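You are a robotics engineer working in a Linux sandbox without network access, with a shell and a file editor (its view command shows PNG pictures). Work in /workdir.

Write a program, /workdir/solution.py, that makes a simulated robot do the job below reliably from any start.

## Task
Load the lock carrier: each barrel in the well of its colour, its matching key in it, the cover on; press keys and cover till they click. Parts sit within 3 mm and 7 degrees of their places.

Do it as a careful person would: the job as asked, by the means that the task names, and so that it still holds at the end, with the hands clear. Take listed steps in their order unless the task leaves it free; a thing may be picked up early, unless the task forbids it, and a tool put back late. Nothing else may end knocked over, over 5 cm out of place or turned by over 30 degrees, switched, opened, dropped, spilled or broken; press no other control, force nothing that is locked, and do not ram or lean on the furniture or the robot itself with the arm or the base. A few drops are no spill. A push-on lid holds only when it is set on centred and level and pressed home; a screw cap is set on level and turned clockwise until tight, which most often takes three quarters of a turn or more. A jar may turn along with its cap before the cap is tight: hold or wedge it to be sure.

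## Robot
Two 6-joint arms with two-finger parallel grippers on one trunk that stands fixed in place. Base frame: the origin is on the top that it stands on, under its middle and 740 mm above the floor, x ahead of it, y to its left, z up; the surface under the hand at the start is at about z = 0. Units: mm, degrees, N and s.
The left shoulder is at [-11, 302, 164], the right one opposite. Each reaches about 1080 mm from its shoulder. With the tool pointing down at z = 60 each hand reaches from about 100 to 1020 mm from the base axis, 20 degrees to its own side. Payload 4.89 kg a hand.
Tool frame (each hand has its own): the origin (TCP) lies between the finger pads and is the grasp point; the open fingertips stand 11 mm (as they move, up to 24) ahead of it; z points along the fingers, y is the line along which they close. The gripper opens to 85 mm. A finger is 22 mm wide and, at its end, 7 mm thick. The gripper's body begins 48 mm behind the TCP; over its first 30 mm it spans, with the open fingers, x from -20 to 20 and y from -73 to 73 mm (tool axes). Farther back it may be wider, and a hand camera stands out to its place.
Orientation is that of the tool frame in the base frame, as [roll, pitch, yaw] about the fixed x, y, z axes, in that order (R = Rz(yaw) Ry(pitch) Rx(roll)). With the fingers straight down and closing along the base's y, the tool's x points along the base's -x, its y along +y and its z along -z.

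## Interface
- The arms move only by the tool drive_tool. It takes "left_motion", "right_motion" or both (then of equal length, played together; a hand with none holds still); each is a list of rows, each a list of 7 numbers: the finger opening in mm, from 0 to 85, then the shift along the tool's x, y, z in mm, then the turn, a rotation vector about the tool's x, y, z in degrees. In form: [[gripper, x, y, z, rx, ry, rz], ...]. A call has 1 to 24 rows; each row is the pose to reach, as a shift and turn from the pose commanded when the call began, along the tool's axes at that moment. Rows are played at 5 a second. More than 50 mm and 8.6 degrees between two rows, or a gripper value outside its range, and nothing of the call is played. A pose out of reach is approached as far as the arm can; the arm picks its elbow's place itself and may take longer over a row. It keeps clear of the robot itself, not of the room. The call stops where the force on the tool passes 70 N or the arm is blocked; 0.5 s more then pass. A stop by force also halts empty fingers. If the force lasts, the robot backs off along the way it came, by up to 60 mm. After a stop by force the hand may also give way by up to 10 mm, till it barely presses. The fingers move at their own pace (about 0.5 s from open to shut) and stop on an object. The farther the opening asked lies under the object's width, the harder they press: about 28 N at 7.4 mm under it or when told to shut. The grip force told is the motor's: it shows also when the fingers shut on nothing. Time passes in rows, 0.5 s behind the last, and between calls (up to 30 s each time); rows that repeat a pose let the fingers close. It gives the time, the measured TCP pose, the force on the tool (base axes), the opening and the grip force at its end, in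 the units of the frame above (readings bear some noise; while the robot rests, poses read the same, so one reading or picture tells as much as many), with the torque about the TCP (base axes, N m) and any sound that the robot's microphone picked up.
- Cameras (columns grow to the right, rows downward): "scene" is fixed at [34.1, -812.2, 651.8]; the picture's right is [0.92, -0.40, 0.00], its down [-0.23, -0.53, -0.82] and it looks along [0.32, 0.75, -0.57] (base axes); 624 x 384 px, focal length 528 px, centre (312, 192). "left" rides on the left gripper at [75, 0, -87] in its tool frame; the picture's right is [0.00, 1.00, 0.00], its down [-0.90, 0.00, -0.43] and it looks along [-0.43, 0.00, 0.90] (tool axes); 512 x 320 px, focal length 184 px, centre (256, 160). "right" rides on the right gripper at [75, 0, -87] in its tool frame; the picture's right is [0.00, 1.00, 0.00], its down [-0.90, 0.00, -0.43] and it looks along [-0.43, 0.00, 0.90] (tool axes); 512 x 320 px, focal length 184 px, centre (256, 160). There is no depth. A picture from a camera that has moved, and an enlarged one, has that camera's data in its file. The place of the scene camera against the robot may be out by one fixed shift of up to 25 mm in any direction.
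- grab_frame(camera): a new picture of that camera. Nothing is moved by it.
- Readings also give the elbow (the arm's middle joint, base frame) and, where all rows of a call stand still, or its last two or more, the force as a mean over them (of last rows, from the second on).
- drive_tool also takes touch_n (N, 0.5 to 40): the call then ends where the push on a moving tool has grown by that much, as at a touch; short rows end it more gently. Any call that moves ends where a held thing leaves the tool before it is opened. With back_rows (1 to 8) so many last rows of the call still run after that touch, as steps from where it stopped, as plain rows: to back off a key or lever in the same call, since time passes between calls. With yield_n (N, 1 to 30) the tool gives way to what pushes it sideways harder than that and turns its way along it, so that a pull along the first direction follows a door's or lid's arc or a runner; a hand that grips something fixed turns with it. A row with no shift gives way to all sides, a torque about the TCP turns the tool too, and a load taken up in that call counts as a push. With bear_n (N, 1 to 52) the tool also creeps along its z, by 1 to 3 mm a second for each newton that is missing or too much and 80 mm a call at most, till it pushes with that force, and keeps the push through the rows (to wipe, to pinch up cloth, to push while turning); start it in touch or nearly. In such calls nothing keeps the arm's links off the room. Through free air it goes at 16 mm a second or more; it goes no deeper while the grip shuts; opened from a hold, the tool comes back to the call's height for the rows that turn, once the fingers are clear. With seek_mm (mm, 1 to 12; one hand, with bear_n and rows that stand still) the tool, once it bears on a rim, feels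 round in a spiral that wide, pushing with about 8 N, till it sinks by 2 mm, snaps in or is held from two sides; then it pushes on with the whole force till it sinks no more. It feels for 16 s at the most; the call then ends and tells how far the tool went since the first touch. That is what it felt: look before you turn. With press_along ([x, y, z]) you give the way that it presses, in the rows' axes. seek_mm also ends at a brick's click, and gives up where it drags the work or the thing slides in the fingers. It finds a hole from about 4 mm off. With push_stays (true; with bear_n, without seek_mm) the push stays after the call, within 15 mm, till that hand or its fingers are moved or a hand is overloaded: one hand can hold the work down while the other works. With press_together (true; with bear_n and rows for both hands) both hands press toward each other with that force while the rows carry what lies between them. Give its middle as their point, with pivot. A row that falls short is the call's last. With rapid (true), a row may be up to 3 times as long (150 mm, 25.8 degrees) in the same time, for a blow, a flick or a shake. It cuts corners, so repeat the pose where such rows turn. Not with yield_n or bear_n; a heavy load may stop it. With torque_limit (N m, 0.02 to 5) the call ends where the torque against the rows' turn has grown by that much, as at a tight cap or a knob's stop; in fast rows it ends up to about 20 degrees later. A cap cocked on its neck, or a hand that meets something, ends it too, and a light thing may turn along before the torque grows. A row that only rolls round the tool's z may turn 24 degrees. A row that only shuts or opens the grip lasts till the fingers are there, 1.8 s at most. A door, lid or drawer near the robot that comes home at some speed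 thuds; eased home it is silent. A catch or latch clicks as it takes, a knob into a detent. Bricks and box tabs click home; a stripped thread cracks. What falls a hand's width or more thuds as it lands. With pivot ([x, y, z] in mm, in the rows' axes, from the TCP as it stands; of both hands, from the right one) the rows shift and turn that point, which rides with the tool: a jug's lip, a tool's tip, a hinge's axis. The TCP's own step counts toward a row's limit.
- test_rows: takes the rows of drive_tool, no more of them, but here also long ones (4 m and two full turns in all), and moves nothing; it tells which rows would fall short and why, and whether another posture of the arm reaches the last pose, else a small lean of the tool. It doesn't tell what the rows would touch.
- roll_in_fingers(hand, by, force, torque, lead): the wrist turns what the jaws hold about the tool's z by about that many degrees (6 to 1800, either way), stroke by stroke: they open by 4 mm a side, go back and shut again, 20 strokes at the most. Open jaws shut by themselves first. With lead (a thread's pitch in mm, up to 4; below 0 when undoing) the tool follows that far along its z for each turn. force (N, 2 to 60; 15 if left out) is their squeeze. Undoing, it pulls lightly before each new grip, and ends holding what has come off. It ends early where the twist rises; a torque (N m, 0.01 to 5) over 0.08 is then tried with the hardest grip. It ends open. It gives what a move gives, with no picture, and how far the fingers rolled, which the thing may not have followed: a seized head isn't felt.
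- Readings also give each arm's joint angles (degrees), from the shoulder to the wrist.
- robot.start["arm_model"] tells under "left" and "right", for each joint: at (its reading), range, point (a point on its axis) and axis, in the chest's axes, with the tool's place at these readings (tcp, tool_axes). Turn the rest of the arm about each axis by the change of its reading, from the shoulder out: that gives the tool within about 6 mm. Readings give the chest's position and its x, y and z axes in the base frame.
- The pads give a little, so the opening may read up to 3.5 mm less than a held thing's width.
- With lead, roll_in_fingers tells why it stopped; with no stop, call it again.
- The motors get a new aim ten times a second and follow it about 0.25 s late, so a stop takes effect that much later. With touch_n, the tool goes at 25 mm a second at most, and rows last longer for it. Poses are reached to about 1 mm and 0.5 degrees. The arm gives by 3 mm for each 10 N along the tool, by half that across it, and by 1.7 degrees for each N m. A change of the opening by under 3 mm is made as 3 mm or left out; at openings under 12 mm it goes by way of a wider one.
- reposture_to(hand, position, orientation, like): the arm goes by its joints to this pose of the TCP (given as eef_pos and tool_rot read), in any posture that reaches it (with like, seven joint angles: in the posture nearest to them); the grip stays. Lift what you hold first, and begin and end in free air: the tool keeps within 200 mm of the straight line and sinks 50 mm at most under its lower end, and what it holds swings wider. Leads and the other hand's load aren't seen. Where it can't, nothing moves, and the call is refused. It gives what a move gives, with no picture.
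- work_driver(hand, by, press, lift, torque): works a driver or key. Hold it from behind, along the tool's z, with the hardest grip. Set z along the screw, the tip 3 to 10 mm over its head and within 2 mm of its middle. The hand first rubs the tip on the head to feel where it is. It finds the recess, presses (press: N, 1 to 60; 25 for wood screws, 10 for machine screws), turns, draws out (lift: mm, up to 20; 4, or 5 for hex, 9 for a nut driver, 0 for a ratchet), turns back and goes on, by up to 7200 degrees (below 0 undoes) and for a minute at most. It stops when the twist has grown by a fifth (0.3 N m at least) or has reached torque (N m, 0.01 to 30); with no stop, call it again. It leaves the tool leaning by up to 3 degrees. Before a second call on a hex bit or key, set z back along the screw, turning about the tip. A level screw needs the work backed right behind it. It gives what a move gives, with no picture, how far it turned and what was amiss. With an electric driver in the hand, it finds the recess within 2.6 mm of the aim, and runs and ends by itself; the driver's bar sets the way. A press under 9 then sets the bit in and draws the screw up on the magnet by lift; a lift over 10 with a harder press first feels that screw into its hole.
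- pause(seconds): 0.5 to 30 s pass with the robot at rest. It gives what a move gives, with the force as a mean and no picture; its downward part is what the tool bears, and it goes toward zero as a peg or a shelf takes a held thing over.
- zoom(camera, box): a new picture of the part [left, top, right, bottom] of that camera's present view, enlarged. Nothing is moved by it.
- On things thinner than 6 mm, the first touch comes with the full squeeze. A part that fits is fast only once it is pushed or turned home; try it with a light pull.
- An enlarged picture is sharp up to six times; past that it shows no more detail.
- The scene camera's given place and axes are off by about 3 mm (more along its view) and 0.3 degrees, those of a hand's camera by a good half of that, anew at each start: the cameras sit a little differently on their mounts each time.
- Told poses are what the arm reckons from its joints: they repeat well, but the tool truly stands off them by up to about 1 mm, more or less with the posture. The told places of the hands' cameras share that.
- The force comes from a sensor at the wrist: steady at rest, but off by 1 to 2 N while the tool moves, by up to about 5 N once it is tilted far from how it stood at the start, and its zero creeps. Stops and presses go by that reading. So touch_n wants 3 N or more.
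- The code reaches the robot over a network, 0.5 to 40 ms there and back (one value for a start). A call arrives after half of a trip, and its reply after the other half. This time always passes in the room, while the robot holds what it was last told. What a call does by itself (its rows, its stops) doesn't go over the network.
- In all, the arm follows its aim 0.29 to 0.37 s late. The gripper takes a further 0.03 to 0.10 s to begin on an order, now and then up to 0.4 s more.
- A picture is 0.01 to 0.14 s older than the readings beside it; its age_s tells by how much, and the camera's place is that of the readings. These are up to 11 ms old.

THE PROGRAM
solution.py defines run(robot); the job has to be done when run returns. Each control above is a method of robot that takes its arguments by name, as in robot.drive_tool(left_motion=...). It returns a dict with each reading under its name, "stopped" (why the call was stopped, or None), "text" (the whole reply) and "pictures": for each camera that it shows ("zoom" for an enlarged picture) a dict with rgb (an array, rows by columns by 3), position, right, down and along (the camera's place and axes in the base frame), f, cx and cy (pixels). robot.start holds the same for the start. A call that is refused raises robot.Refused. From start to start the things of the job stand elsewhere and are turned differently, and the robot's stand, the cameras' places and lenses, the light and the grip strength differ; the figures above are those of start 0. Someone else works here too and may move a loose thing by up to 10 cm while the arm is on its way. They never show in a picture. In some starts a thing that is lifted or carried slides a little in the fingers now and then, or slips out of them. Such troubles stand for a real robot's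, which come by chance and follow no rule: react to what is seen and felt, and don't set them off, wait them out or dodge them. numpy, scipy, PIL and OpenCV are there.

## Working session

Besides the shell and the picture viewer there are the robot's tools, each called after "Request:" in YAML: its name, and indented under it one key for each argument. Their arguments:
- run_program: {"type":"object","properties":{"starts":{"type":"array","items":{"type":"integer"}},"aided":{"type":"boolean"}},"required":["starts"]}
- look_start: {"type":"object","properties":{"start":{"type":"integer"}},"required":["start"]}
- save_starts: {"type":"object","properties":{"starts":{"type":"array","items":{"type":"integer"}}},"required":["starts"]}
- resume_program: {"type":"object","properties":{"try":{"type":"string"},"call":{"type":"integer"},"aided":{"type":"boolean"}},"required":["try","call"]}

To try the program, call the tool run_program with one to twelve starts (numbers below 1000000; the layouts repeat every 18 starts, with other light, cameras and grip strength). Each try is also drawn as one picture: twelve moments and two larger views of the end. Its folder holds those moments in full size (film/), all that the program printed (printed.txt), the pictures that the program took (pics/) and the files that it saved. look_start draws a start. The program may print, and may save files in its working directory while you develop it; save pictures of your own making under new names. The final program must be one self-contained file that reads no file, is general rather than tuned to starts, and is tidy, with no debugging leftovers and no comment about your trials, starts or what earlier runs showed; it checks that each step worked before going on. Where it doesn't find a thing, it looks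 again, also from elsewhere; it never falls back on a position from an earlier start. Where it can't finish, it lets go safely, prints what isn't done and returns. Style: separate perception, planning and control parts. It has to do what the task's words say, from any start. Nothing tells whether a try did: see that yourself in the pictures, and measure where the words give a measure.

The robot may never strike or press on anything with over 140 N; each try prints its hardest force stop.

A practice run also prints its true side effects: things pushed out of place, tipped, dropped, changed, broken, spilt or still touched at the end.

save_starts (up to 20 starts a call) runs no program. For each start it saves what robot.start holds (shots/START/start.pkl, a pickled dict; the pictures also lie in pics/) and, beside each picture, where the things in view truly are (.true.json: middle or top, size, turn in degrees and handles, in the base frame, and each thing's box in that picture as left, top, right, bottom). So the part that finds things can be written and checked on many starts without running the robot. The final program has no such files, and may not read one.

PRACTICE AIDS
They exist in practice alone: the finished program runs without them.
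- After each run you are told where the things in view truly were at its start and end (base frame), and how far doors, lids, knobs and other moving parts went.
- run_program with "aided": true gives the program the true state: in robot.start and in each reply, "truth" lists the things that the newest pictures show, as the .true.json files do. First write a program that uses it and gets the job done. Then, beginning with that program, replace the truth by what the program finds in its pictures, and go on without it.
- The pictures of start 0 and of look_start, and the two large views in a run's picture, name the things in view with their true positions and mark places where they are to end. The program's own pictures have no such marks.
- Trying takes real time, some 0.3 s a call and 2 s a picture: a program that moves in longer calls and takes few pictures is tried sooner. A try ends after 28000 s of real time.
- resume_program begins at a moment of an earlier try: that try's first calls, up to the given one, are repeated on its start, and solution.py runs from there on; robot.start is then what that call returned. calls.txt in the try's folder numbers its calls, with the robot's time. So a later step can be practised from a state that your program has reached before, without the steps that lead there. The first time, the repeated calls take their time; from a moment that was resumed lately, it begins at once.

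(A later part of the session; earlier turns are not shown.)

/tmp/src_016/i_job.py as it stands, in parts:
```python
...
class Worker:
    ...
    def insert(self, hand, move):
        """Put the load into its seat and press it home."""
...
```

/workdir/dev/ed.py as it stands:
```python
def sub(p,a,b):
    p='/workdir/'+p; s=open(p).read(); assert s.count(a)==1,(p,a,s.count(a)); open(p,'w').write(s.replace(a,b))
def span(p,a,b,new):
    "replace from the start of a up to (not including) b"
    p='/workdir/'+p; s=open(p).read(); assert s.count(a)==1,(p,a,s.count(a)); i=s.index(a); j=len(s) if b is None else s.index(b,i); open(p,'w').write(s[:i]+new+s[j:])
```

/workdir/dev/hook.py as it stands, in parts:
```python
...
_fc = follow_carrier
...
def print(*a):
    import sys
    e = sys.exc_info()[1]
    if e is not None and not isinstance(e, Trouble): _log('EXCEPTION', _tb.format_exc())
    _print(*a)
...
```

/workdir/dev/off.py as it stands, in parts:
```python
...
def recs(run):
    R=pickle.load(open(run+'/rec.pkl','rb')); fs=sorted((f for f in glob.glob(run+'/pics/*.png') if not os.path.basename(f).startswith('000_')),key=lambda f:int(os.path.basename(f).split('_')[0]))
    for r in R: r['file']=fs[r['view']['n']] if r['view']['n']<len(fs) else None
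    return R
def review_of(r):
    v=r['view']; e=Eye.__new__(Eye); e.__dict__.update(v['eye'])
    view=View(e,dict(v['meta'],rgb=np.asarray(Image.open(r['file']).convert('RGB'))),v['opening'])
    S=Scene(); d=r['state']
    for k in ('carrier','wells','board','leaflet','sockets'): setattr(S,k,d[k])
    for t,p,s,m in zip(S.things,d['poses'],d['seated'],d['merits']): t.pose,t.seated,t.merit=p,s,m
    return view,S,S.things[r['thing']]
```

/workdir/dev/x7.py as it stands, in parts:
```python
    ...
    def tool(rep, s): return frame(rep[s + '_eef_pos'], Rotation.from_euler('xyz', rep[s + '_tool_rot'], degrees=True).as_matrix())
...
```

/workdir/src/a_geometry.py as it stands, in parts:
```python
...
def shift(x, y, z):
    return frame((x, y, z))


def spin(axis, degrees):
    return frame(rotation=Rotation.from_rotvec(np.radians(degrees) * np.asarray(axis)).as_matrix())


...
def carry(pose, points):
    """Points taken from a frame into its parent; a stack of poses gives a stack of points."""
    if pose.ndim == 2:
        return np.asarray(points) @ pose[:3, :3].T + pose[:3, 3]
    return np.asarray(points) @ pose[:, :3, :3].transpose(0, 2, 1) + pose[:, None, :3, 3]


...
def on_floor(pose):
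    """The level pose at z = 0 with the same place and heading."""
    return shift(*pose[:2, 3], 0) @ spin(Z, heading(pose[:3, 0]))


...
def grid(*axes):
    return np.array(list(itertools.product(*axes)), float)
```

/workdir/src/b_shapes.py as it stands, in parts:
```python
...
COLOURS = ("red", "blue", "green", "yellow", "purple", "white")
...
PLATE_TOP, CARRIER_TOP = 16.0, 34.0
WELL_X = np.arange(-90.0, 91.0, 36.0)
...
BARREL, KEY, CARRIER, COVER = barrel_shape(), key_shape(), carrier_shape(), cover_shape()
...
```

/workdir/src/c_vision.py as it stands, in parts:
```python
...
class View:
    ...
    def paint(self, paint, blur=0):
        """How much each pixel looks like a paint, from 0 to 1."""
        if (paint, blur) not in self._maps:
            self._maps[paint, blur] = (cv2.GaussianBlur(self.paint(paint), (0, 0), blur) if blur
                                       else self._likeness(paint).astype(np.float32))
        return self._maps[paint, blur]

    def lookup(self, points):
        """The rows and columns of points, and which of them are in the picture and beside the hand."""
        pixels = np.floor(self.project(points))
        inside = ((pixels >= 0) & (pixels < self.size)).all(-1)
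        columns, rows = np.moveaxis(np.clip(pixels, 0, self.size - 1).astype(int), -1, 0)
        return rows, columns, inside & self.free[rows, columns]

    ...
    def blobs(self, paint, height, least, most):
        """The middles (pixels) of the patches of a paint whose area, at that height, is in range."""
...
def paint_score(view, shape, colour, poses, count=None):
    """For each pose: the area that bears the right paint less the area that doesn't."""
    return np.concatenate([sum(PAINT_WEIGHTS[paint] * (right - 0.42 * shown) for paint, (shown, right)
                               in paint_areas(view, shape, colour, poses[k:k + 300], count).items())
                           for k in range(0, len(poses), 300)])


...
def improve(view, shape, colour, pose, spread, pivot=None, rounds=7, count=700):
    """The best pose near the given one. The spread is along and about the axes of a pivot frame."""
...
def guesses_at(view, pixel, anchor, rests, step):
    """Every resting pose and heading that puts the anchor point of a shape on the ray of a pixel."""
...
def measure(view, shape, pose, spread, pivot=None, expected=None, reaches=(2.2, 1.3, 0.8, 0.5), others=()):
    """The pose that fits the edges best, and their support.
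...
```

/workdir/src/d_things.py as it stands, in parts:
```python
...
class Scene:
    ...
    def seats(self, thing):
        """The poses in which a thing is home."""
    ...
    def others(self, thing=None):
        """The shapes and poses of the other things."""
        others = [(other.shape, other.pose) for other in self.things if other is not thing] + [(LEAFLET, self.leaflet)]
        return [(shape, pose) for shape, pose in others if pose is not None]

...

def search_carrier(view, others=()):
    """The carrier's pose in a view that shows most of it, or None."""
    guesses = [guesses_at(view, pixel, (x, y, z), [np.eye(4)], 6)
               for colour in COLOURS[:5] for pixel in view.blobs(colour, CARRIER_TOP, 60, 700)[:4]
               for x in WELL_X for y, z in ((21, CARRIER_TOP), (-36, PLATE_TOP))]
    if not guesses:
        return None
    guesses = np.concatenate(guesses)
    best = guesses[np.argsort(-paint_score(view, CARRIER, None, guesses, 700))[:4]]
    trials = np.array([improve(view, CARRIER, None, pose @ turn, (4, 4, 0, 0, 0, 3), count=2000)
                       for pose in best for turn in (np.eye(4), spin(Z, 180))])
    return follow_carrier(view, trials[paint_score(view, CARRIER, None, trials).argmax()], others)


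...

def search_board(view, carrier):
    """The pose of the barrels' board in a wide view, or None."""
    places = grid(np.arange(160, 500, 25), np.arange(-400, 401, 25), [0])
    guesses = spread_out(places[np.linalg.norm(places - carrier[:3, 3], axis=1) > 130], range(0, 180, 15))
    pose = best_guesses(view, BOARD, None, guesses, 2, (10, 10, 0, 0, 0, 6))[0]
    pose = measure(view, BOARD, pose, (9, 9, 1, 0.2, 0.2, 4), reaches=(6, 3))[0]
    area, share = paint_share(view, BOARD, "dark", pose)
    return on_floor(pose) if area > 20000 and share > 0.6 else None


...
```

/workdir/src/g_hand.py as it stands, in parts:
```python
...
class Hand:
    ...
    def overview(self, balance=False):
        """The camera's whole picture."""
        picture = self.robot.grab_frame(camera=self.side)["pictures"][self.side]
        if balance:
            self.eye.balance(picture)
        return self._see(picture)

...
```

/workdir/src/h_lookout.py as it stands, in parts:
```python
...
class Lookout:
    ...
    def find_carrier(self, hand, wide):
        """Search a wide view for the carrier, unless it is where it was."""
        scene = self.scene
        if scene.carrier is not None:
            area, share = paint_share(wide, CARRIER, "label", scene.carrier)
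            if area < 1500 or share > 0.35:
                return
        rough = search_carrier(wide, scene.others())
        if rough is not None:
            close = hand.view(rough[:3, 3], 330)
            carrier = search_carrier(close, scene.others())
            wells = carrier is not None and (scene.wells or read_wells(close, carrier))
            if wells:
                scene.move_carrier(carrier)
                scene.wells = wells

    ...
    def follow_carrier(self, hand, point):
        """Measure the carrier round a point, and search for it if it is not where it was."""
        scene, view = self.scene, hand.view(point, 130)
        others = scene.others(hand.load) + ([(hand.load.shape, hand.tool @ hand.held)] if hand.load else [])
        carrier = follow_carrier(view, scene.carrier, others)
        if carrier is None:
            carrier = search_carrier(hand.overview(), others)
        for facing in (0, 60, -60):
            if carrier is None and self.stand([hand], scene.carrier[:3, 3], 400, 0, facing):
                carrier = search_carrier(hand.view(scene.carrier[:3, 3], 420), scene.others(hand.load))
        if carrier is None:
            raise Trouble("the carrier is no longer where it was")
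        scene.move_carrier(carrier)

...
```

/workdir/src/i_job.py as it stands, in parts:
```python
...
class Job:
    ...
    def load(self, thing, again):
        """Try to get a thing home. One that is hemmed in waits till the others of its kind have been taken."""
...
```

```bash
cd /workdir && cat src/f_plan.py; cat dev/hook.py
```

```text
# ======================================================================================
# Planning: grasps
# ======================================================================================

# A way to hold a thing, in its own frame: the line along which the fingers close, a line across that, the middle
# between the pads, the width, points of the two faces, the lowest z for the fingertips, and a cost.
Pinch = namedtuple("Pinch", "axis across middle width faces lowest cost")
# Tool poses in the frame of a thing that hold it by one pinch, the opening to come with, and their costs.
Grasps = namedtuple("Grasps", "width opening tools costs")
# How much wider than the thing the fingers open, how far the hand keeps from others, and how it may dodge them.
Care = namedtuple("Care", "play margin dodges")

ROOMY = Care(14.0, 3.0, [(0, 0, 0)])
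CRAMPED = Care(6.0, 0.7, grid((0, -7, 7), [0], (0, -4)))
NEIGHBOURHOOD = 110.0
REACH_PAST, FLOOR_GAP, LEAVING_PLAY, LOOK_BACK = 7.0, 1.2, 7.0, 75.0


def barrel_pinch(angle, height, lowest, cost):
    axis = carry(spin(Z, angle), X)
    ends = [max(KEYWAY_Y * Y + 8.5 * outward, -11.5 * Y + 5 * outward, key=outward.dot) for outward in (axis, -axis)]
    faces = [end + np.outer(np.arange(BARREL_HEIGHT), Z) for end in ends]
    return Pinch(axis, Z, np.mean(ends, axis=0) + height * Z, axis @ (ends[0] - ends[1]), faces, lowest, cost)


def flat_pinch(axis, across, middle, size, lowest, cost):
    """The size is that between the faces, then that of a face at right angles to and along the line across."""
    width, breadth, height = size
    face = grid(np.linspace(-breadth, breadth, 9) / 2, np.linspace(-height, height, 13) / 2) @ (np.cross(across, axis), across)
    return Pinch(axis, across, np.array(middle, float), width, [middle + face + side * axis * width / 2 for side in (1, -1)],
                 lowest, cost)


def wall_pinch(x, side):
    """Across a long wall of the cover, from its rim to its top."""
    faces = [grid(x + np.arange(-12, 13, 3), [27.5 * side], [z]) for z in (0, COVER_TOP)]
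    return Pinch(Z, Y, np.array([x, 19 * side, COVER_TOP / 2]), COVER_TOP, faces, -np.inf, 12 + abs(x) / 5)


PINCHES = {
    "barrel": [barrel_pinch(0, 32, 24.5, 0), barrel_pinch(90, 32, 24.5, 3), barrel_pinch(0, 24, 6, 2),
               barrel_pinch(BARREL_ROLL, 24, 6, 3), barrel_pinch(-BARREL_ROLL, 24, 6, 3),
               flat_pinch(Z, Y, (0, 3, BARREL_HEIGHT / 2), (BARREL_HEIGHT, 10, 26), -np.inf, 6)],
    "key": [flat_pinch(Y, Z, (0, 0, 13), (22, 3, 18), 4, 0), flat_pinch(X, Z, (0, 0, 13), (7, 18, 18), 5, 6),
            flat_pinch(Z, X, (0, 0, (KEY_HEAD - KEY_BLADE) / 2), (KEY_HEAD + KEY_BLADE, 4, 2.5), -np.inf, 6)],
    "cover": [flat_pinch(Y, Z, (0, 0, 84), (14, 20, 12), COVER_TOP + 1.5, 0),
              flat_pinch(X, Z, (0, 0, 84), (70, 8, 12), COVER_TOP + 1.5, 3),
              *(wall_pinch(x, side) for x, side in grid((0, -40, 40, -80, 80), (-1, 1)))]}
# The ways in which a thing stands firm on the table. From the first it goes home most easily.
FIRM_RESTS = {"barrel": BARRELS.rests[:3], "key": [KEY.resting(spin(Y, angle)) for angle in (90, -90)],
              "cover": [COVER.resting(spin(X, angle)) for angle in (0, 90, -90)]}
# How far the tool may lean against a thing's own axis to put it home.
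HOMING_LEAN = {"barrel": 37, "key": 67, "cover": 20}


def opening_for(width, play):
    return min(85, round(width + play))


def backed(tools, distance):
    return tools @ shift(0, 0, -distance)


def hold(tool, pinch):
    """The length (mm) over which the pads touch, on the side where it is shorter."""
    lengths = []
    for face in pinch.faces:
        across, _, along = carry(inverse(tool), face).T
        touched = (np.abs(across) < 10.5) & (np.abs(along - fingertip(pinch.width) + 19) < 18.5)
        lengths.append(np.hypot(np.ptp(across[touched]), np.ptp(along[touched])) if touched.any() else 0.0)
    return min(lengths)


def grasps_of(thing, pose, pinch, care):
    """The grasps from above that a pinch gives on a thing at a pose."""
    tip, foot = fingertip(pinch.width), carry(pose, thing.shape.corners)[:, 2].min()
    tips = grid((-11, 11), (-pinch.width / 2 - 7.5, pinch.width / 2 + 7.5), [tip])
    opening, tools, costs = opening_for(pinch.width, care.play), [], []
    for axis, tilt, dodge in itertools.product((pinch.axis, -pinch.axis), range(-180, 180, 15), care.dodges):
        tool = frame(pinch.middle, np.c_[np.cross(pinch.across, axis), axis, -pinch.across]) @ spin(Y, tilt)
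        if lean(pose @ tool) < 100:
            continue
        tool = hoisted(tool @ frame(dodge) @ shift(0, 0, REACH_PAST - tip), tips, pinch.lowest)
        tool = inverse(pose) @ hoisted(pose @ tool, tips, foot + FLOOR_GAP)
        length = hold(tool, pinch)
        if length > 2.5 and min(solid.distance(carry(tool, hand_skin(opening))).min() for solid in thing.shape.blocks) > 0.5:
            tools.append(tool)
            costs.append(pinch.cost + 20 / length + np.linalg.norm(dodge) / 5)
    return Grasps(pinch.width, opening, np.reshape(tools, (-1, 4, 4)), np.array(costs))


def sight_costs(hand, tools):
    """What it costs that the camera looks at the TCP from a low angle."""
    upward = unit(tools[:, :3, :3] @ hand.eye.mount[:3, 3])[:, 2]
    return np.maximum(np.degrees(np.arccos(upward)) - 55, 0) / 6


def stance_costs(room, tools, width, opening, margin):
    """What it costs to take or leave a thing at tool poses; infinite where the arm can't."""
    costs = ((180 - lean(tools)) / 30) ** 2
    for poses in (tools, backed(tools, LOOK_BACK), raised(tools, 90)):
        live = np.flatnonzero(np.isfinite(costs))
        leeway = room.leeway(poses[live])
        costs[live] += np.where(leeway > LEAST_LEEWAY, np.maximum(AMPLE_LEEWAY - leeway, 0) / 12, np.inf)
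    stances = [(backed(tools, back), opening) for back in (0, 15, 40, LOOK_BACK)]
    for poses, gap in stances + [(raised(tools, up), round(width)) for up in (0, 20, 50)]:
        live = np.flatnonzero(np.isfinite(costs))
        gaps = room.gaps(raised(poses[live], margin), hand_skin(gap))
        free = (gaps.min(1) > margin) & (carry(poses[live], hand_skin(gap))[..., 2].min(1) > 0)
        costs[live] += np.where(free, (np.maximum(12 - gaps, 0) ** 2).sum(1) / 90, np.inf)
    return costs


# ======================================================================================
# Planning: moves
# ======================================================================================

# A hand comes with an opening, takes a thing of some width by a grasp (the tool in the thing's frame)
# and brings it to a goal: home, or a spot on the table.
Move = namedtuple("Move", "cost hand width opening grasp goal home")


def travel_costs(linkage, first, second):
    return 0.4 * np.abs(linkage.angles(first)[0] - linkage.angles(second)[0]).max(1)


def alike(tools, tool):
    """Which tool poses are much the same as one."""
    gaps = np.abs(tools - tool)
    return (gaps[:, :3, :3].max((1, 2)) < 0.16) & (gaps.max((1, 2)) < 15)


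def failure_costs(hand, tools):
    """A pose is shunned after one failure and ruled out after two."""
    count = sum(alike(tools, failed) for failed in hand.failures)
    return np.where(count > 1, np.inf, 6.0 * count)


class Planner:
    """Chooses the hand, the grasp and the goal for the next move of a thing."""

    def __init__(self, scene, hands):
        self.scene, self.hands = scene, hands

    def room(self, hand, thing=None, as_it_is=False):
        """The space of a hand, without the thing that it handles. The other hand is at rest, or where it is."""
        other, = (other for other in self.hands if other is not hand)
        angles = other.linkage.angles((other.tool if as_it_is else other.rest)[None])[0]
        return Room(hand.linkage, self.scene.solids(thing), other.linkage.rods(angles))

    def viewpoints(self, hand, point, distance, slant, facing):
        """Tool poses whose camera sees a point from a distance, those nearest to a heading first.

        The slant is the angle between the line of sight and the tool's z axis.
        """
        room, camera = self.room(hand), hand.eye.mount[:3, 3] + distance * carry(spin(Y, -slant), Z)
        turns = sorted(itertools.product(range(-60, 61, 15), (10, 25, -5)), key=lambda turn: abs(turn[0]) + 2 * abs(turn[1] - 11))
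        tools = np.array([frame(point) @ spin(Z, facing + yaw) @ DOWN @ spin(Y, pitch) @ frame(-camera) for yaw, pitch in turns])
        tools = tools[room.leeway(tools) > AMPLE_LEEWAY]
        return tools[room.passes(tools, hand_skin(85), 18.0)]

    def picks(self, thing, pose, care):
        """For each hand and pinch: the grasps that the hand can take on a thing at a pose."""
        options = [grasps_of(thing, pose, pinch, care) for pinch in PINCHES[thing.kind.name]]
        picks = []
        for hand in self.hands:
            room = self.room(hand, thing)
            for width, opening, grasps, costs in options:
                tools = pose @ grasps
                costs = costs + stance_costs(room, tools, width, opening, care.margin) + sight_costs(hand, tools)
                costs += travel_costs(hand.linkage, tools, hand.tool[None]) + failure_costs(hand, tools)
                costs += 2.0 * (not hand.working) - 1.5 * alike(backed(tools, LOOK_BACK), hand.tool)
                picks.append((hand, room, Grasps(width, opening, grasps[np.isfinite(costs)], costs[np.isfinite(costs)])))
        return picks

    def moves(self, thing, pose, picks, goals, home, margin):
        """The moves of a thing from a pose to any of the goals, by the best few grasps of each pick; the cheapest first."""
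        moves = []
        for hand, room, (width, opening, grasps, costs) in picks:
            useful = 0
            for cost, grasp in sorted(zip(costs, grasps), key=lambda pair: pair[0]):
                if useful == 5 or (home and lean(grasp) < 180 - HOMING_LEAN[thing.kind.name]):
                    continue
                tools = goals @ grasp
                totals = cost + stance_costs(room, tools, width, opening_for(width, LEAVING_PLAY), margin)
                totals += travel_costs(hand.linkage, tools, (pose @ grasp)[None]) + failure_costs(hand, tools)
                totals += sight_costs(hand, tools) if home else np.linalg.norm(goals[:, :2, 3] - pose[:2, 3], axis=1) / 150
                moves += [Move(total, hand, width, opening, grasp, goal, home) for total, goal in zip(totals, goals) if total < np.inf]
                useful += np.isfinite(totals).any()
        return sorted(moves, key=lambda move: move.cost)

    def spots(self, thing, rest, count=90):
        """Poses of a thing on open, level ground, spread over the middle of the table."""
        shape, scene = thing.shape, self.scene
        poses = spread_out(grid(np.arange(210, 451, 30), np.arange(-390, 391, 30), [0]), range(0, 360, 30)) @ rest
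        points = carry(poses, shape.skin[::5])
        heights = scene.ground(points, 12).max(1)
        core = 0.7 * points + 0.3 * points.mean(1, keepdims=True)
        poses[:, 2, 3] += heights
        poses = poses[(heights <= BOARD_TOP) & (scene.ground(core, -8).min(1) == heights)]
        tall = Room(None, [solid for solid in scene.solids(thing) if solid.high[2] > BOARD_TOP + 2], [])
        poses = poses[tall.gaps(poses, shape.skin[::5], 40.0).min(1) > 30]
        order = np.linalg.norm(poses[:, :2, 3] - (320, 0), axis=1) + np.random.default_rng(2).uniform(0, 400, len(poses))
        return poses[np.argsort(order)[:count]]

    def set_downs(self, thing, pose, picks):
        """For each way to set a thing down, firmly or else as it is: the best move to each open spot."""
        first, *others = FIRM_RESTS[thing.kind.name]
        rests = [first, *sorted(others, key=lambda rest: -rest[2, :3] @ pose[2, :3])]
        if max(rest[2, :3] @ pose[2, :3] for rest in rests) < 0.99:
            rests.append(thing.shape.resting(frame(rotation=pose[:3, :3])))
        for rest in rests:
            best = {}
            for move in self.moves(thing, pose, picks, self.spots(thing, rest), False, 4.0):
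                best.setdefault(move.goal.tobytes(), move)
            yield list(best.values())

    def lifting(self, thing, pose, move):
        """The tool poses by which a move lifts a thing from a pose, or None."""
        load = load_points(thing.shape, inverse(move.grasp))
        return self.room(move.hand, thing).lift(raised(pose @ move.grasp, 30), move.width, load)

    def carrying(self, thing, pose, move):
        """The routes by which a move can take a thing, once lifted from a pose, to its goal."""
        lift, load = self.lifting(thing, pose, move), load_points(thing.shape, inverse(move.grasp))
        return self.room(move.hand, thing).routes(lift[-1], move.goal @ move.grasp, move.width, load) if lift else ()

    def homing(self, thing, pose, picks):
        """The best move that takes a thing from a pose straight home, or None."""
        moves = self.moves(thing, pose, picks, self.scene.seats(thing), True, 1.0)
        return next((move for move in moves[:12] if any(self.carrying(thing, pose, move))), None)

    def goes_home(self, thing, pose, with_stop):
        """Whether a thing can be brought home from a pose, straight or by way of being stood upright."""
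        picks = self.picks(thing, pose, ROOMY)
        return self.homing(thing, pose, picks) is not None or with_stop and any(
            any(self.carrying(thing, pose, move)) and self.goes_home(thing, move.goal, False)
            for move in next(self.set_downs(thing, pose, picks))[:3])

    def search(self, thing, care):
        """The first move on the way home that has the fewest stops on the table, two at the most; or None."""
        picks = self.picks(thing, thing.pose, care)
        move = self.homing(thing, thing.pose, picks)
        if move is not None:
            return move
        for with_stop, options in zip((False, True), itertools.tee(self.set_downs(thing, thing.pose, picks))):
            for move in (move for moves in options for move in moves[:3] + moves[3::6]):
                if any(self.carrying(thing, thing.pose, move)) and self.goes_home(thing, move.goal, with_stop):
                    return move
        return None

    def plan(self, thing):
        """The next move of a thing: home if that can be, else to a spot where it can be taken anew; or None."""
        return self.search(thing, ROOMY) or self.search(thing, CRAMPED) or self.clearing(thing, thing.pose[:3, 3])

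    def clearing(self, thing, point):
        """A move that sets a thing down well away from a point, or None."""
        for care in (ROOMY, CRAMPED):
            for move in itertools.chain.from_iterable(self.set_downs(thing, thing.pose, self.picks(thing, thing.pose, care))):
                if thing.distance(point, move.goal) > NEIGHBOURHOOD and any(self.carrying(thing, thing.pose, move)):
                    return move
        return None

    def _holding(self, hand, move):
        """The load of a hand, its pose, and the one grasp that the hand has on it."""
        grasps = Grasps(move.width, move.opening, inverse(hand.held)[None], [0.0])
        return hand.load, hand.tool @ hand.held, [(hand, self.room(hand, hand.load), grasps)]

    def aside(self, hand, move):
        """A move that sets the load of a hand down on an open spot, or None."""
        return next((moves[0] for moves in self.set_downs(*self._holding(hand, move)) if moves), None)

    def onward(self, hand, move):
        """A move kept up for the load as it lies in the fingers now, else one that sets it aside; or None."""
        goals = self.scene.seats(hand.load) if move.home else move.goal[None]
        moves = self.moves(*self._holding(hand, move), goals, move.home, 0.0)
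        return moves[0] if moves else self.aside(hand, move)


# ---- development logging ----
import time as _time, pickle as _pickle, traceback as _tb
_LOG = []; _S = dict(calls=0, t=0, truth={}, cpu=_time.process_time())
def _log(*a):
    _LOG.append('[%d t%.0f] ' % (_S['calls'], _S['t']) + ' '.join(str(x) for x in a))
    with open('log.txt', 'a') as f: f.write(_LOG[-1] + '\n')
def _r(v, n=1): return np.round(np.asarray(v, float), n).tolist()
def _d(shape, pose): return 'None' if pose is None else '%s yaw %.0f lean %.0f' % (_r(carry(pose, shape.middle)), heading(pose[:3, 0]), lean(pose))
def _wrap(cls, name, after):
    f = getattr(cls, name)
    def g(self, *a, **k):
        pre = getattr(self, 'aim', None); t0 = _time.process_time()
        r = f(self, *a, **k); _S['dt'] = _time.process_time() - t0; _S['pre'] = pre; after(self, r, *a, **k); return r
    setattr(cls, name, g)
def _mv(m): return 'None' if m is None else '%s cost %.1f w %.0f home %s tilt-in-thing %.0f goal %s tool lean %.0f' % (m.hand.side, m.cost, m.width, m.home, 180 - lean(m.grasp), _r(m.goal[:3, 3], 0), 180 - lean(m.goal @ m.grasp))
_wrap(Planner, 'plan', lambda s, r, th: _log('plan', th.name, _mv(r), 'cpu %.1f' % _S['dt']))
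_wrap(Planner, 'onward', lambda s, r, h, m: _log('  onward', _mv(r)))
_wrap(Scene, 'place', lambda s, r, th, fit: _log('  place', th.name, '%.2f' % fit.merit, _d(th.shape, fit.pose),
      'seat', _r(offset(s.seat_near(th, fit.pose), fit.pose)) if apart(s.seat_near(th, fit.pose), fit.pose)[0] < 20 else '-'))
_wrap(Lookout, 'examine', lambda s, r, h, ths, p: r[1].merit < SURE_FIT and _log('  weak', r[0].name, '%.2f' % r[1].merit, _r(p, 0)))
_wrap(Lookout, 'visit', lambda s, r, *a, **k: _log('visited', a, 'board', _d(BOARD, s.scene.board), 'leaflet', None if s.scene.leaflet is None else _r(s.scene.leaflet[:2, 3], 0), 'missing', [t.name for t in s.scene.things if t.pose is None]))
_wrap(Hand, 'feel', lambda s, r, goal: _log('  feel', r, 'off', _r(s.tool[:3, 3] - goal[:3, 3]), 'rot', _r(offset(goal, s.tool)[3:]), 'f', _S['force'][s.side], 'w', s.width, 'clicks', s.clicks))
_wrap(Hand, 'press', lambda s, r, f, **k: _log('  press', f, k, 'moved', _r(s.tool[:3, 3] - _S['pre'][:3, 3]), 'f', _S['force'][s.side], 'clicks', s.clicks))
_wrap(Hand, 'grip', lambda s, r, o: _log('  grip', o, 'w', s.width, 'moved', _r(s.tool[:3, 3] - _S['pre'][:3, 3]), 'f', _S['force'][s.side]))
_mc = Scene.move_carrier
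def _move(s, p):
    if s.carrier is None or apart(s.carrier, p)[0] > 0.8: _log('  carrier', _d(CARRIER, p), '' if s.carrier is None else _r(offset(s.carrier, p)[[0, 1, 5]]))
    _mc(s, p)
Scene.move_carrier = _move
_fh = fit_held
def fit_held(view, thing, held):
    r = _fh(view, thing, held); pv = shift(0, 0, 15)
    _log('  held', thing.name, '%.2f' % r[0].merit, 'SLID' if r[1] else '', _r(offset(pv, inverse(view.tool) @ r[0].pose @ inverse(held) @ pv))); return r
_fc = follow_carrier
def follow_carrier(view, guess, others):
    r = _fc(view, guess, others)
    if r is None: _log('  follow_carrier failed')
    return r
_cal = calibrate
def calibrate(*a):
    r = _cal(*a); _log('  calibrate', len(a[0]), _r(r[0], 2), '%.2f' % r[2]); return r
_ig = is_gone
def is_gone(view, thing, scene):
    r = _ig(view, thing, scene)
    if r: _log('  GONE', thing.name, _r(own_areas(view, thing.shape, thing.colour, thing.pose), 0))
    return r
_ti = Trouble.__init__
def _tinit(s, m): _log('TROUBLE', m); _ti(s, m)
Trouble.__init__ = _tinit
def _dump(job, name):
    sc = job.scene
    _pickle.dump(dict(carrier=sc.carrier, wells=sc.wells, board=sc.board, leaflet=sc.leaflet, sockets=sc.sockets, poses=[t.pose for t in sc.things],
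                      eyes=[(h.eye.error, h.eye.cast) for h in job.crew.hands]), open(name, 'wb'))
_wrap(Lookout, 'survey', lambda s, r: _dump(s, 'scene.pkl'))
_REC = []
_vi = View.__init__
def _vinit(s, eye, picture, opening):
    _vi(s, eye, picture, opening)
    s.rec = dict(n=_S.get('pics', 0) - 1, meta={k: v for k, v in picture.items() if k != 'rgb'}, opening=opening, eye=dict(eye.__dict__), truth=_S['truth'], call=_S['calls'])
View.__init__ = _vinit
def _state(sc): return dict(carrier=sc.carrier, wells=sc.wells, board=sc.board, leaflet=sc.leaflet, sockets=dict(sc.sockets), poses=[t.pose for t in sc.things], seated=[t.seated for t in sc.things], merits=[t.merit for t in sc.things])
_ji = Job.__init__
def _jinit(s, robot): _ji(s, robot); _S['scene'] = s.scene
Job.__init__ = _jinit
def _true(view, thing):
    name = {'barrel': '%s lock barrel', 'key': '%s door key', 'cover': 'clear carrier cover%.0s'}[thing.kind.name] % thing.colour
    tr = view.rec['truth']; tr = tr if isinstance(tr, list) else list(tr.values()) if tr else []
    return next((t for t in tr if isinstance(t, dict) and t.get('name') == name), None)
def _record(name):
    f = globals()[name]
    def g(view, thing, *a, **k):
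        if _S.get('depth'): return f(view, thing, *a, **k)
        _S['depth'] = 1
        try: r = f(view, thing, *a, **k)
        finally: _S['depth'] = 0
        t = _true(view, thing); out = r; r = r[0] if name == 'fit_held' else r
        _REC.append(dict(what=name, view=view.rec, thing=_S['scene'].things.index(thing), arg=None if name == 'fit_seated' else a[0], fit=tuple(r), state=_state(_S['scene']), true=t))
        if t and r.pose is not None and r.merit > 0.25 and (name != 'recognise' or np.abs(carry(r.pose, thing.shape.middle) - t['centre']).max() < 60): _log('     ', name, 'error', _r(carry(r.pose, thing.shape.middle) - t['centre']), 'lean %.0f/%s' % (lean(r.pose), t.get('tilt')))
        return out
    globals()[name] = g
for _n in ('fit_held', 'recognise', 'fit_seated'): _record(_n)
_print = print
def print(*a):
    import sys
    e = sys.exc_info()[1]
    if e is not None and not isinstance(e, Trouble): _log('EXCEPTION', _tb.format_exc())
    _print(*a)
_run = run
def run(robot):
    class Spy:
        def __getattr__(s, n):
            f = getattr(robot, n)
            if not callable(f) or n == 'Refused': return f
            def g(**k):
                _S['calls'] += 1
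                r = f(**k); _S['t'] = r.get('t', _S['t'])
                _S['pics'] = _S.get('pics', 0) + len(r.get('pictures') or {})
                if 'left_force' in r: _S['force'] = {k: r.get(k + '_force') for k in ('left', 'right')}
                if r.get('truth'): _S['truth'] = r['truth']
                if r.get('stopped') and 'as much as was asked' not in r['stopped']: _log('  STOPPED', r['stopped'][:150])
                if n == 'test_rows' and 'fall short' in r['text']: _log('  test_rows', r['text'][:170])
                if r.get('heard'): _log('  heard', r['heard'])
                for line in r.get('text', '').splitlines():
                    if 'leant' in line or 'trunk or arm' in line and line != _S.get('lean'): _log('  LEANT', line); _S['lean'] = line
                return r
            return g
    try: _run(Spy())
    except Exception: _log(_tb.format_exc()); raise
    finally: _pickle.dump(_REC, open('rec.pkl', 'wb'))
    print('calls', _S['calls'], 'cpu %.0f' % (_time.process_time() - _S['cpu']))
```

```bash
cd /workdir && grep -n "FALSIFY\|carrier\|TROUBLE" runs/026_start148/log.txt | cut -c1-150 | head -90
```

```text
1:[8 t10]   carrier [334.4, -124.4, 17.0] yaw 40 lean 0 
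3:[18 t27]   carrier [335.0, -123.1, 17.0] yaw 40 lean 0 [1.3, 0.6, -0.0]
35:[48 t60] FALSIFY barrel far
60:[80 t135] FALSIFY barrel near
64:[86 t147] TROUBLE it is no longer where it was
125:[180 t293] FALSIFY carrier far
127:[180 t293]   carrier [257.9, -102.6, 17.0] yaw 60 lean 0 [-45.9, 65.5, 20.0]
130:[185 t300]   follow_carrier failed
131:[186 t300]   carrier [334.7, -123.2, 17.0] yaw 40 lean 0 [20.1, -77.0, -20.0]
145:[203 t322] FALSIFY last moment
150:[208 t334] TROUBLE the fingers did not get hold of it
222:[314 t468] FALSIFY no press blue key
233:[326 t483] FALSIFY key block
250:[333 t487] TROUBLE it is no longer where it was
289:[380 t552] FALSIFY carrier near
291:[380 t552]   carrier [326.1, -99.6, 17.0] yaw 46 lean 0 [8.0, 23.7, 6.0]
294:[384 t555]   follow_carrier failed
295:[385 t555]   carrier [308.0, -145.9, 17.0] yaw 40 lean 0 [-46.0, -18.8, -6.1]
301:[392 t563] TROUBLE it met something on the way down
315:[420 t614]   carrier [306.8, -146.4, 17.0] yaw 40 lean 0 [-1.0, 0.3, -0.3]
317:[424 t618] TROUBLE it is no longer where it was
325:[442 t642] TROUBLE the left arm finds no way
327:[442 t642] TROUBLE the left arm finds no way
355:[483 t710] TROUBLE it met something on the way down
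371:[511 t764] TROUBLE it met something on the way down
375:[518 t781] TROUBLE the left arm finds no way
389:[538 t812] TROUBLE it met something on the way down
404:[565 t860] TROUBLE it met something on the way down
518:[733 t1110] TROUBLE it met something on the way down
534:[763 t1166] TROUBLE it met something on the way down
549:[790 t1213] TROUBLE it met something on the way down
567:[821 t1263] TROUBLE it met something on the way down
582:[848 t1309] TROUBLE it met something on the way down
596:[873 t1351]   carrier [307.0, -146.4, 17.0] yaw 40 lean 0 [-1.0, 0.6, -0.1]
599:[876 t1355] TROUBLE it met something on the way down
613:[901 t1396]   carrier [308.0, -146.2, 17.0] yaw 40 lean 0 [0.8, -0.5, 0.1]
616:[904 t1400] TROUBLE it met something on the way down
630:[931 t1447]   carrier [306.7, -146.7, 17.0] yaw 40 lean 0 [-1.3, 0.6, -0.2]
654:[966 t1506] TROUBLE it met something on the way down
670:[995 t1555] TROUBLE it met something on the way down
685:[1022 t1602] TROUBLE it met something on the way down
724:[1089 t1701] TROUBLE it met something on the way down
740:[1117 t1752] TROUBLE it met something on the way down
757:[1147 t1802]   carrier [308.5, -146.0, 17.0] yaw 40 lean 0 [1.6, -0.6, 0.3]
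760:[1150 t1806] TROUBLE it met something on the way down
775:[1176 t1846] TROUBLE it met something on the way down
789:[1201 t1889]   carrier [307.0, -146.2, 17.0] yaw 40 lean 0 [-0.8, 0.6, -0.1]
792:[1204 t1893] TROUBLE it met something on the way down
799:[1217 t1915] TROUBLE it is no longer where it was
812:[1239 t1948]   carrier [308.0, -146.1, 17.0] yaw 40 lean 0 [0.9, -0.6, 0.1]
815:[1242 t1952] TROUBLE it met something on the way down
829:[1269 t2002]   carrier [306.4, -147.0, 17.0] yaw 40 lean 0 [-1.8, 0.3, -0.2]
851:[1299 t2050]   carrier [307.5, -146.5, 17.0] yaw 40 lean 0 [1.1, -0.3, 0.1]
854:[1302 t2055] TROUBLE it met something on the way down
871:[1334 t2106]   carrier [306.5, -146.8, 17.0] yaw 40 lean 0 [-0.9, 0.4, -0.0]
893:[1365 t2157]   carrier [308.1, -146.4, 17.0] yaw 40 lean 0 [1.5, -0.7, 0.2]
896:[1368 t2162] TROUBLE it met something on the way down
910:[1393 t2203]   carrier [307.1, -146.7, 17.0] yaw 40 lean 0 [-1.0, 0.4, -0.1]
913:[1396 t2208] TROUBLE it met something on the way down
927:[1421 t2249]   carrier [308.1, -146.1, 17.0] yaw 40 lean 0 [1.2, -0.2, 0.1]
930:[1424 t2253] TROUBLE it met something on the way down
944:[1451 t2301]   carrier [306.5, -146.6, 17.0] yaw 40 lean 0 [-1.6, 0.7, -0.2]
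969:[1488 t2365]   carrier [307.3, -146.4, 17.0] yaw 40 lean 0 [0.8, -0.3, 0.1]
972:[1491 t2370] TROUBLE it met something on the way down
988:[1519 t2422] TROUBLE it met something on the way down
1004:[1546 t2468] TROUBLE it met something on the way down
1019:[1573 t2516] TROUBLE it met something on the way down
1051:[1624 t2610] TROUBLE it met something on the way down
1054:[1632 t2628] TROUBLE a key could not be put in its place
1055:[1632 t2628] TROUBLE the right arm finds no way
```

```bash
cd /workdir && grep -n "FALSIFY\|carrier\|TROUBLE" runs/026_start155/log.txt | cut -c1-150 | head -90
```

```text
1:[8 t9]   carrier [271.5, -96.2, 17.0] yaw -29 lean 0 
34:[47 t71] FALSIFY barrel far
37:[47 t71] TROUBLE no hand can take it where it is
38:[47 t71] FALSIFY barrel near
74:[90 t177] TROUBLE the fingers did not get hold of it
106:[135 t254] FALSIFY carrier far
108:[135 t254]   carrier [338.4, -140.1, 17.0] yaw -9 lean 0 [79.7, -7.3, 20.0]
111:[139 t257]   follow_carrier failed
112:[140 t257]   carrier [271.3, -94.3, 17.0] yaw -29 lean 0 [-73.3, 35.0, -20.2]
126:[157 t281] FALSIFY last moment
130:[161 t290] TROUBLE the fingers did not get hold of it
225:[300 t481] FALSIFY no press blue key
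235:[311 t495] FALSIFY key block
285:[362 t572] FALSIFY carrier near
287:[362 t572]   carrier [287.5, -75.0, 17.0] yaw -23 lean 0 [4.7, 24.5, 6.0]
290:[366 t575]   follow_carrier failed
291:[367 t575]   carrier [240.2, -76.6, 17.0] yaw -29 lean 0 [-42.9, -20.0, -6.0]
297:[374 t583] TROUBLE it met something on the way down
317:[402 t642] TROUBLE the fingers did not get hold of it
339:[442 t714] TROUBLE the fingers did not get hold of it
371:[487 t806] TROUBLE it does not keep still
396:[514 t855] TROUBLE it does not keep still
421:[541 t902] TROUBLE it does not keep still
446:[568 t951] TROUBLE it does not keep still
457:[581 t979] TROUBLE it is no longer where it was
482:[623 t1051] TROUBLE it met something on the way down
589:[772 t1278] TROUBLE it met something on the way down
607:[795 t1322] TROUBLE the fingers did not get hold of it
623:[819 t1371] TROUBLE the fingers did not get hold of it
642:[860 t1448] TROUBLE the fingers did not get hold of it
659:[884 t1495] TROUBLE it is no longer where it was
678:[911 t1550] TROUBLE the fingers did not get hold of it
697:[936 t1591] TROUBLE the fingers did not get hold of it
711:[955 t1624] TROUBLE the fingers did not get hold of it
724:[971 t1651] TROUBLE no hand can take it where it is
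759:[1020 t1738] TROUBLE it met something on the way down
775:[1048 t1788] TROUBLE it met something on the way down
789:[1073 t1828]   carrier [240.7, -76.7, 17.0] yaw -29 lean 0 [-0.3, 1.0, -0.0]
792:[1076 t1832] TROUBLE it met something on the way down
808:[1104 t1877] TROUBLE it met something on the way down
824:[1131 t1919] TROUBLE it met something on the way down
837:[1151 t1960] TROUBLE it is no longer where it was
858:[1190 t2020] TROUBLE it met something on the way down
867:[1202 t2046] TROUBLE no hand can take it where it is
868:[1202 t2046] TROUBLE a key could not be put in its place
```

```bash
cd /workdir && cat dev/off.py dev/t10.py; ls runs/026_start148 | head; ls runs/026_start148/pics | head -5; cat dev/build.sh; cat dev/ed.py
```

```text
import sys,time,json,glob,os; sys.path.insert(0,'/workdir/dev')
exec(''.join(open(f).read() for f in sorted(glob.glob('/workdir/src/[a-z]_*.py'))))
from tools import load
from PIL import Image
MOUNT=frame((75,0,-87),np.array([[0,1,0],[-.9026,0,-.4305],[-.4305,0,.9026]]).T)
def mkeye(p):
    e=Eye(p,camera_pose(p)@inverse(MOUNT)); e.balance(p); return e
def draw(view,items,s=1):
    im=(np.clip(view.light,0,1)**(1/2.2)*255).astype('u1'); im=cv2.resize(im,None,fx=s,fy=s,interpolation=cv2.INTER_CUBIC)
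    for shape,pose in items:
        if pose is None: continue
        sh=shape.visible_edges(carry(inverse(pose),view.position))
        P=shape.edge_points[sh]
        if shape is COVER: P=np.r_[P,np.concatenate([np.linspace(a,b,40) for a,b,_,_ in COVER.solids[1].edges()])]
        for u,v in view.project(carry(pose,P))*s:
            if 0<=u<im.shape[1] and 0<=v<im.shape[0]: im[int(v),int(u)]=(255,0,255)
    return im
def tile(ims,cols,path):
    h,w=ims[0].shape[:2]; ims=ims+[np.zeros_like(ims[0])]*(-len(ims)%cols)
    Image.fromarray(np.vstack([np.hstack(ims[k:k+cols]) for k in range(0,len(ims),cols)])).save(path)
def desc(shape,pose):
    return 'None' if pose is None else '%s yaw %.1f lean %.1f'%(carry(pose,shape.middle).round(1).tolist(),heading(pose[:3,0]),lean(pose))
import pickle
def recs(run):
    R=pickle.load(open(run+'/rec.pkl','rb')); fs=sorted((f for f in glob.glob(run+'/pics/*.png') if not os.path.basename(f).startswith('000_')),key=lambda f:int(os.path.basename(f).split('_')[0]))
    for r in R: r['file']=fs[r['view']['n']] if r['view']['n']<len(fs) else None
    return R
def review_of(r):
    v=r['view']; e=Eye.__new__(Eye); e.__dict__.update(v['eye'])
    view=View(e,dict(v['meta'],rgb=np.asarray(Image.open(r['file']).convert('RGB'))),v['opening'])
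    S=Scene(); d=r['state']
    for k in ('carrier','wells','board','leaflet','sockets'): setattr(S,k,d[k])
    for t,p,s,m in zip(S.things,d['poses'],d['seated'],d['merits']): t.pose,t.seated,t.merit=p,s,m
    return view,S,S.things[r['thing']]
# recognise on recorded views
exec(open('/workdir/dev/off.py').read())
want=sys.argv[2] if len(sys.argv)>2 else ''
for r in recs(sys.argv[1]):
    if r['what']!='recognise' or not r['true']: continue
    view,S,t=review_of(r)
    if want not in t.name: continue
    near=r['fit'][1] is not None and np.linalg.norm(carry(r['fit'][1],t.shape.middle)-r['true']['centre'])<25
    if not near and len(sys.argv)<4: continue
    view.blank(t.colour,S.fixtures(t.colour))
    t0=time.time(); f=recognise(view,t,r['arg'],S); dt=time.time()-t0
    if f.pose is None: print(r['view']['call'],t.name,'none', near); continue
    e=(carry(f.pose,t.shape.middle)-r['true']['centre']).round(1).tolist()
    tr=r['true']
    print(r['view']['call'],t.name,'old %.2f new %.2f'%(r['fit'][0],f.merit),e,'lean %.0f/%s'%(lean(f.pose),tr['tilt']),'yaw %.1f/%s'%(heading(f.pose[:3,0]),tr.get('yaw',tr.get('turn'))),'%.1fs'%dt,flush=True)
calls.txt
film
film.png
log.txt
pics
printed.txt
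rec.pkl
scene.pkl
solution.py
000_left.json
000_left.png
000_right.json
000_right.png
000_scene.json
cd /workdir; cat src/[a-z]_*.py > solution.py; for f in "$@"; do cat dev/$f.py >> solution.py; done; python -c "import solution" && wc -l solution.py
def sub(p,a,b):
    p='/workdir/'+p; s=open(p).read(); assert s.count(a)==1,(p,a,s.count(a)); open(p,'w').write(s.replace(a,b))
def span(p,a,b,new):
    "replace from the start of a up to (not including) b"
    p='/workdir/'+p; s=open(p).read(); assert s.count(a)==1,(p,a,s.count(a)); i=s.index(a); j=len(s) if b is None else s.index(b,i); open(p,'w').write(s[:i]+new+s[j:])
```

```bash
cd /workdir && cat > /tmp/e1.py <<'E'
import sys; sys.path.insert(0,'/workdir/dev')
from ed import *
span('src/d_things.py','def search_carrier(view','def search_board(', '''def label_likeness(view, carrier):
    """How much the labels beside each well (rows) look like each colour (columns)."""
    likeness = []
    for x in WELL_X:
        rows, columns, seen = view.lookup(carry(carrier, grid(x + np.arange(-9, 10, 3), (-21, 21), [CARRIER_TOP])))
        likeness.append([view.paint(colour)[rows, columns][seen].sum() / max(seen.sum(), 4) for colour in COLOURS])
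    return np.array(likeness)


def read_wells(view, carrier):
    """The x of each colour's well in the carrier's frame, or None."""
    likeness = label_likeness(view, carrier)
    wells = likeness.argmax(0)
    return dict(zip(COLOURS, WELL_X[wells])) if len(set(wells)) == len(COLOURS) and likeness.max(0).min() > 0.3 else None


def is_out_of_step(view, carrier, wells):
    """Whether the labels' colours tell that a pose of the carrier is off by whole wells, or end for end."""
    if not wells:
        return False
    likeness = label_likeness(view, carrier)[:, np.argsort([wells[colour] for colour in COLOURS])]
    return max(np.trace(rows, k) for rows in (likeness, likeness[::-1]) for k in range(-4, 5)) > np.trace(likeness) + 0.25


def search_carrier(view, wells, others):
    """The carrier's pose in a view that shows most of it, or None. Its wells need not be known."""
    guesses = [guesses_at(view, pixel, (x, y, z), [np.eye(4)], 6)
               for colour in COLOURS[:5] for pixel in view.blobs(colour, CARRIER_TOP, 60, 700)[:4]
               for x in ([wells[colour]] if wells else WELL_X) for y, z in ((21, CARRIER_TOP), (-36, PLATE_TOP))]
    if not guesses:
        return None
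    guesses = np.concatenate(guesses)
    ranked = guesses[np.argsort(-paint_score(view, CARRIER, None, guesses, 700))[:40]]
    best = [pose for pose in ranked if not is_out_of_step(view, pose, wells)][:4]
    trials = [improve(view, CARRIER, None, pose @ spin(Z, turn), (4, 4, 0, 0, 0, 3), count=2000)
              for pose in best for turn in ([0] if wells else [0, 180])]
    if not trials:
        return None
    return follow_carrier(view, trials[paint_score(view, CARRIER, None, np.array(trials)).argmax()], wells, others)


def follow_carrier(view, guess, wells, others):
    """The carrier's exact pose if it is within a few mm of the guess, or None."""
    spread = (5, 5, 0.5, 0.1, 0.1, 3) if view.eye.calibrated else (5, 5, 3, 0.4, 0.4, 3)
    pose, support = measure(view, CARRIER, guess, spread, expected=on_floor(guess), reaches=(2.5, 1.2, 0.6), others=others)
    return on_floor(pose) if support > 0.55 and not is_out_of_step(view, pose, wells) else None


''')
sub('src/h_lookout.py','''            if area < 1500 or share > 0.35:
                return
        rough = search_carrier(wide, scene.others())''','''            if area < 1500 or (share > 0.35 and not is_out_of_step(wide, scene.carrier, scene.wells)):
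                return
        rough = search_carrier(wide, scene.wells, scene.others())''')
sub('src/h_lookout.py','carrier = search_carrier(close, scene.others())','carrier = search_carrier(close, scene.wells, scene.others())')
sub('src/h_lookout.py','follow_carrier(view, scene.carrier, others)','follow_carrier(view, scene.carrier, scene.wells, others)')
sub('src/h_lookout.py','search_carrier(hand.overview(), others)','search_carrier(hand.overview(), scene.wells, others)')
sub('src/h_lookout.py','search_carrier(hand.view(scene.carrier[:3, 3], 420), scene.others(hand.load))','search_carrier(hand.view(scene.carrier[:3, 3], 420), scene.wells, scene.others(hand.load))')
sub('dev/hook.py','''def follow_carrier(view, guess, others):
    r = _fc(view, guess, others)''','''def follow_carrier(view, guess, wells, others):
    r = _fc(view, guess, wells, others)''')
E
python /tmp/e1.py
cat > dev/t20.py <<'E'
# label test on the carrier views of recorded runs (the picture after each fit_held picture) and on fit_seated views
exec(open('/workdir/dev/off.py').read())
def margins(view,carrier,wells):
    L=label_likeness(view,carrier)[:,np.argsort([wells[c] for c in COLOURS])]
    wrong=max(np.trace(rows,k) for j,rows in enumerate((L,L[::-1])) for k in range(-4,5) if j or k)
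    return wrong-np.trace(L)
for run in sys.argv[1:]:
    fs=sorted((f for f in glob.glob(run+'/pics/*.png') if not os.path.basename(f).startswith('000_')),key=lambda f:int(os.path.basename(f).split('_')[0]))
    good=[];bad=[]
    for r in recs(run):
        if r['what']!='fit_held' or r['view']['n']+1>=len(fs): continue
        f=fs[r['view']['n']+1]; m=json.load(open(f[:-4]+'.json'))
        if np.linalg.norm(np.array(m['position'])-r['view']['meta']['position'])>1: continue
        r=dict(r,file=f,view=dict(r['view'],meta={**r['view']['meta'],**{k:m[k] for k in ('f','cx','cy') if k in m}}))
        view,S,t=review_of(r)
        if np.linalg.norm((view.tool[:3,3]-S.seats(t)[0,:3,3])[:2])>40: continue
        good.append(margins(view,S.carrier,S.wells))
        bad.append(min(margins(view,S.carrier@shift(d,0,0),S.wells) for d in (-36,36)))
    print(run,len(good),'true pose: worst',np.sort(good)[-3:].round(2),' shifted: least',np.sort(bad)[:3].round(2),flush=True)
E
cat runs/026_start144/pics/$(ls runs/026_start144/pics | grep json | sed -n 40p); OMP_NUM_THREADS=1 python dev/t20.py runs/024_start* runs/026_start144 runs/026_start146
```

```text
{"position": [281.8, -194.7, 179.7], "right": [-0.7083, 0.7059, 0.0048], "down": [0.6392, 0.6384, 0.4287], "along": [0.2996, 0.3067, -0.9035], "f": 617.9, "cx": 259.4, "cy": 40.4, "age_s": 0.034}runs/024_start129 10 true pose: worst [-1.38 -1.22 -1.07]  shifted: least [0.93 1.15 1.6 ]
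runs/024_start133 26 true pose: worst [-0.62 -0.59 -0.21]  shifted: least [-0.49 -0.09  0.39]
runs/024_start134 26 true pose: worst [-1.   -0.67 -0.66]  shifted: least [1. 1. 1.]
runs/024_start135 27 true pose: worst [-1.   -1.   -0.58]  shifted: least [1.   1.   1.14]
runs/024_start137 25 true pose: worst [-1.   -0.74 -0.52]  shifted: least [1. 1. 1.]
runs/024_start140 26 true pose: worst [-0.93 -0.73 -0.68]  shifted: least [1. 1. 1.]
runs/024_start142 26 true pose: worst [-0.64 -0.55 -0.38]  shifted: least [-0.62 -0.14  0.47]
runs/024_start143 26 true pose: worst [-0.05  0.15  0.98]  shifted: least [-1.39 -1.15  0.29]
runs/026_start144 24 true pose: worst [0.05 0.13 0.17]  shifted: least [-1.05 -0.71 -0.04]
runs/026_start146 24 true pose: worst [-0.49 -0.16  0.7 ]  shifted: least [-0.84 -0.09  0.36]
```

```bash
cd /workdir && cat > /tmp/e1.py <<'E'
import sys; sys.path.insert(0,'/workdir/dev')
from ed import *
sub('dev/t20.py',"        bad.append(","""        if good[-1]>-0.3: print('  ',t.name,r['file'],good[-1]); print(label_likeness(view,S.carrier)[:,np.argsort([S.wells[c] for c in COLOURS])].round(2), sorted(COLOURS,key=S.wells.get))
        bad.append(""")
E
python /tmp/e1.py; OMP_NUM_THREADS=1 python dev/t20.py runs/024_start143 runs/026_start146
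```

```text
   purple key runs/024_start143/pics/450_zoom.png 0.14921971729823547
[[0.   0.   0.   0.   0.   0.  ]
 [0.   0.   0.72 0.   0.   0.  ]
 [0.   0.   0.   0.86 0.13 0.  ]
 [0.   0.   0.   0.14 0.71 0.  ]
 [0.   0.   0.   0.   1.   0.  ]
 [0.   0.   0.   0.   0.   1.  ]] ['red', 'blue', 'green', 'yellow', 'purple', 'white']
   white key runs/024_start143/pics/474_zoom.png -0.045242241450718534
[[0.   0.   0.   0.   0.   0.  ]
 [0.   0.   0.   0.   0.   0.  ]
 [0.   0.   0.   0.5  0.   0.  ]
 [0.   0.   0.   0.   0.   0.95]
 [0.   0.   0.   0.   1.   0.  ]
 [0.   0.   0.   0.   0.   1.  ]] ['red', 'blue', 'green', 'yellow', 'purple', 'white']
   white key runs/024_start143/pics/478_zoom.png 0.9835518882388161
[[0.   0.   0.   0.   0.   0.  ]
 [0.   0.   0.   0.   0.   0.  ]
 [0.   0.   0.   0.73 0.   0.  ]
 [0.   0.   0.   0.   0.71 0.05]
 [0.   0.   0.   0.   0.14 0.68]
 [0.   0.   0.   0.   0.   1.  ]] ['red', 'blue', 'green', 'yellow', 'purple', 'white']
runs/024_start143 26 true pose: worst [-0.05  0.15  0.98]  shifted: least [-1.39 -1.15  0.29]
   yellow key runs/026_start146/pics/419_zoom.png 0.7017664398465838
[[0.   0.6  0.   0.   0.06 0.  ]
 [0.   0.   0.   1.   0.   0.  ]
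 [0.   0.   0.   0.   0.   0.  ]
 [0.   0.   0.   0.21 0.   0.  ]
 [0.   0.   0.   0.01 0.14 0.  ]
 [0.   0.   0.   0.   0.   0.  ]] ['red', 'blue', 'green', 'yellow', 'purple', 'white']
   purple key runs/026_start146/pics/452_zoom.png -0.15712799202828132
[[0.   0.   0.   0.   0.   0.  ]
 [0.   0.   0.58 0.   0.   0.  ]
 [0.   0.   0.02 0.72 0.   0.  ]
 [0.   0.   0.   0.14 0.71 0.  ]
 [0.   0.   0.   0.   1.   0.  ]
 [0.   0.   0.   0.   0.   1.  ]] ['red', 'blue', 'green', 'yellow', 'purple', 'white']
runs/026_start146 24 true pose: worst [-0.49 -0.16  0.7 ]  shifted: least [-0.84 -0.09  0.36]
```

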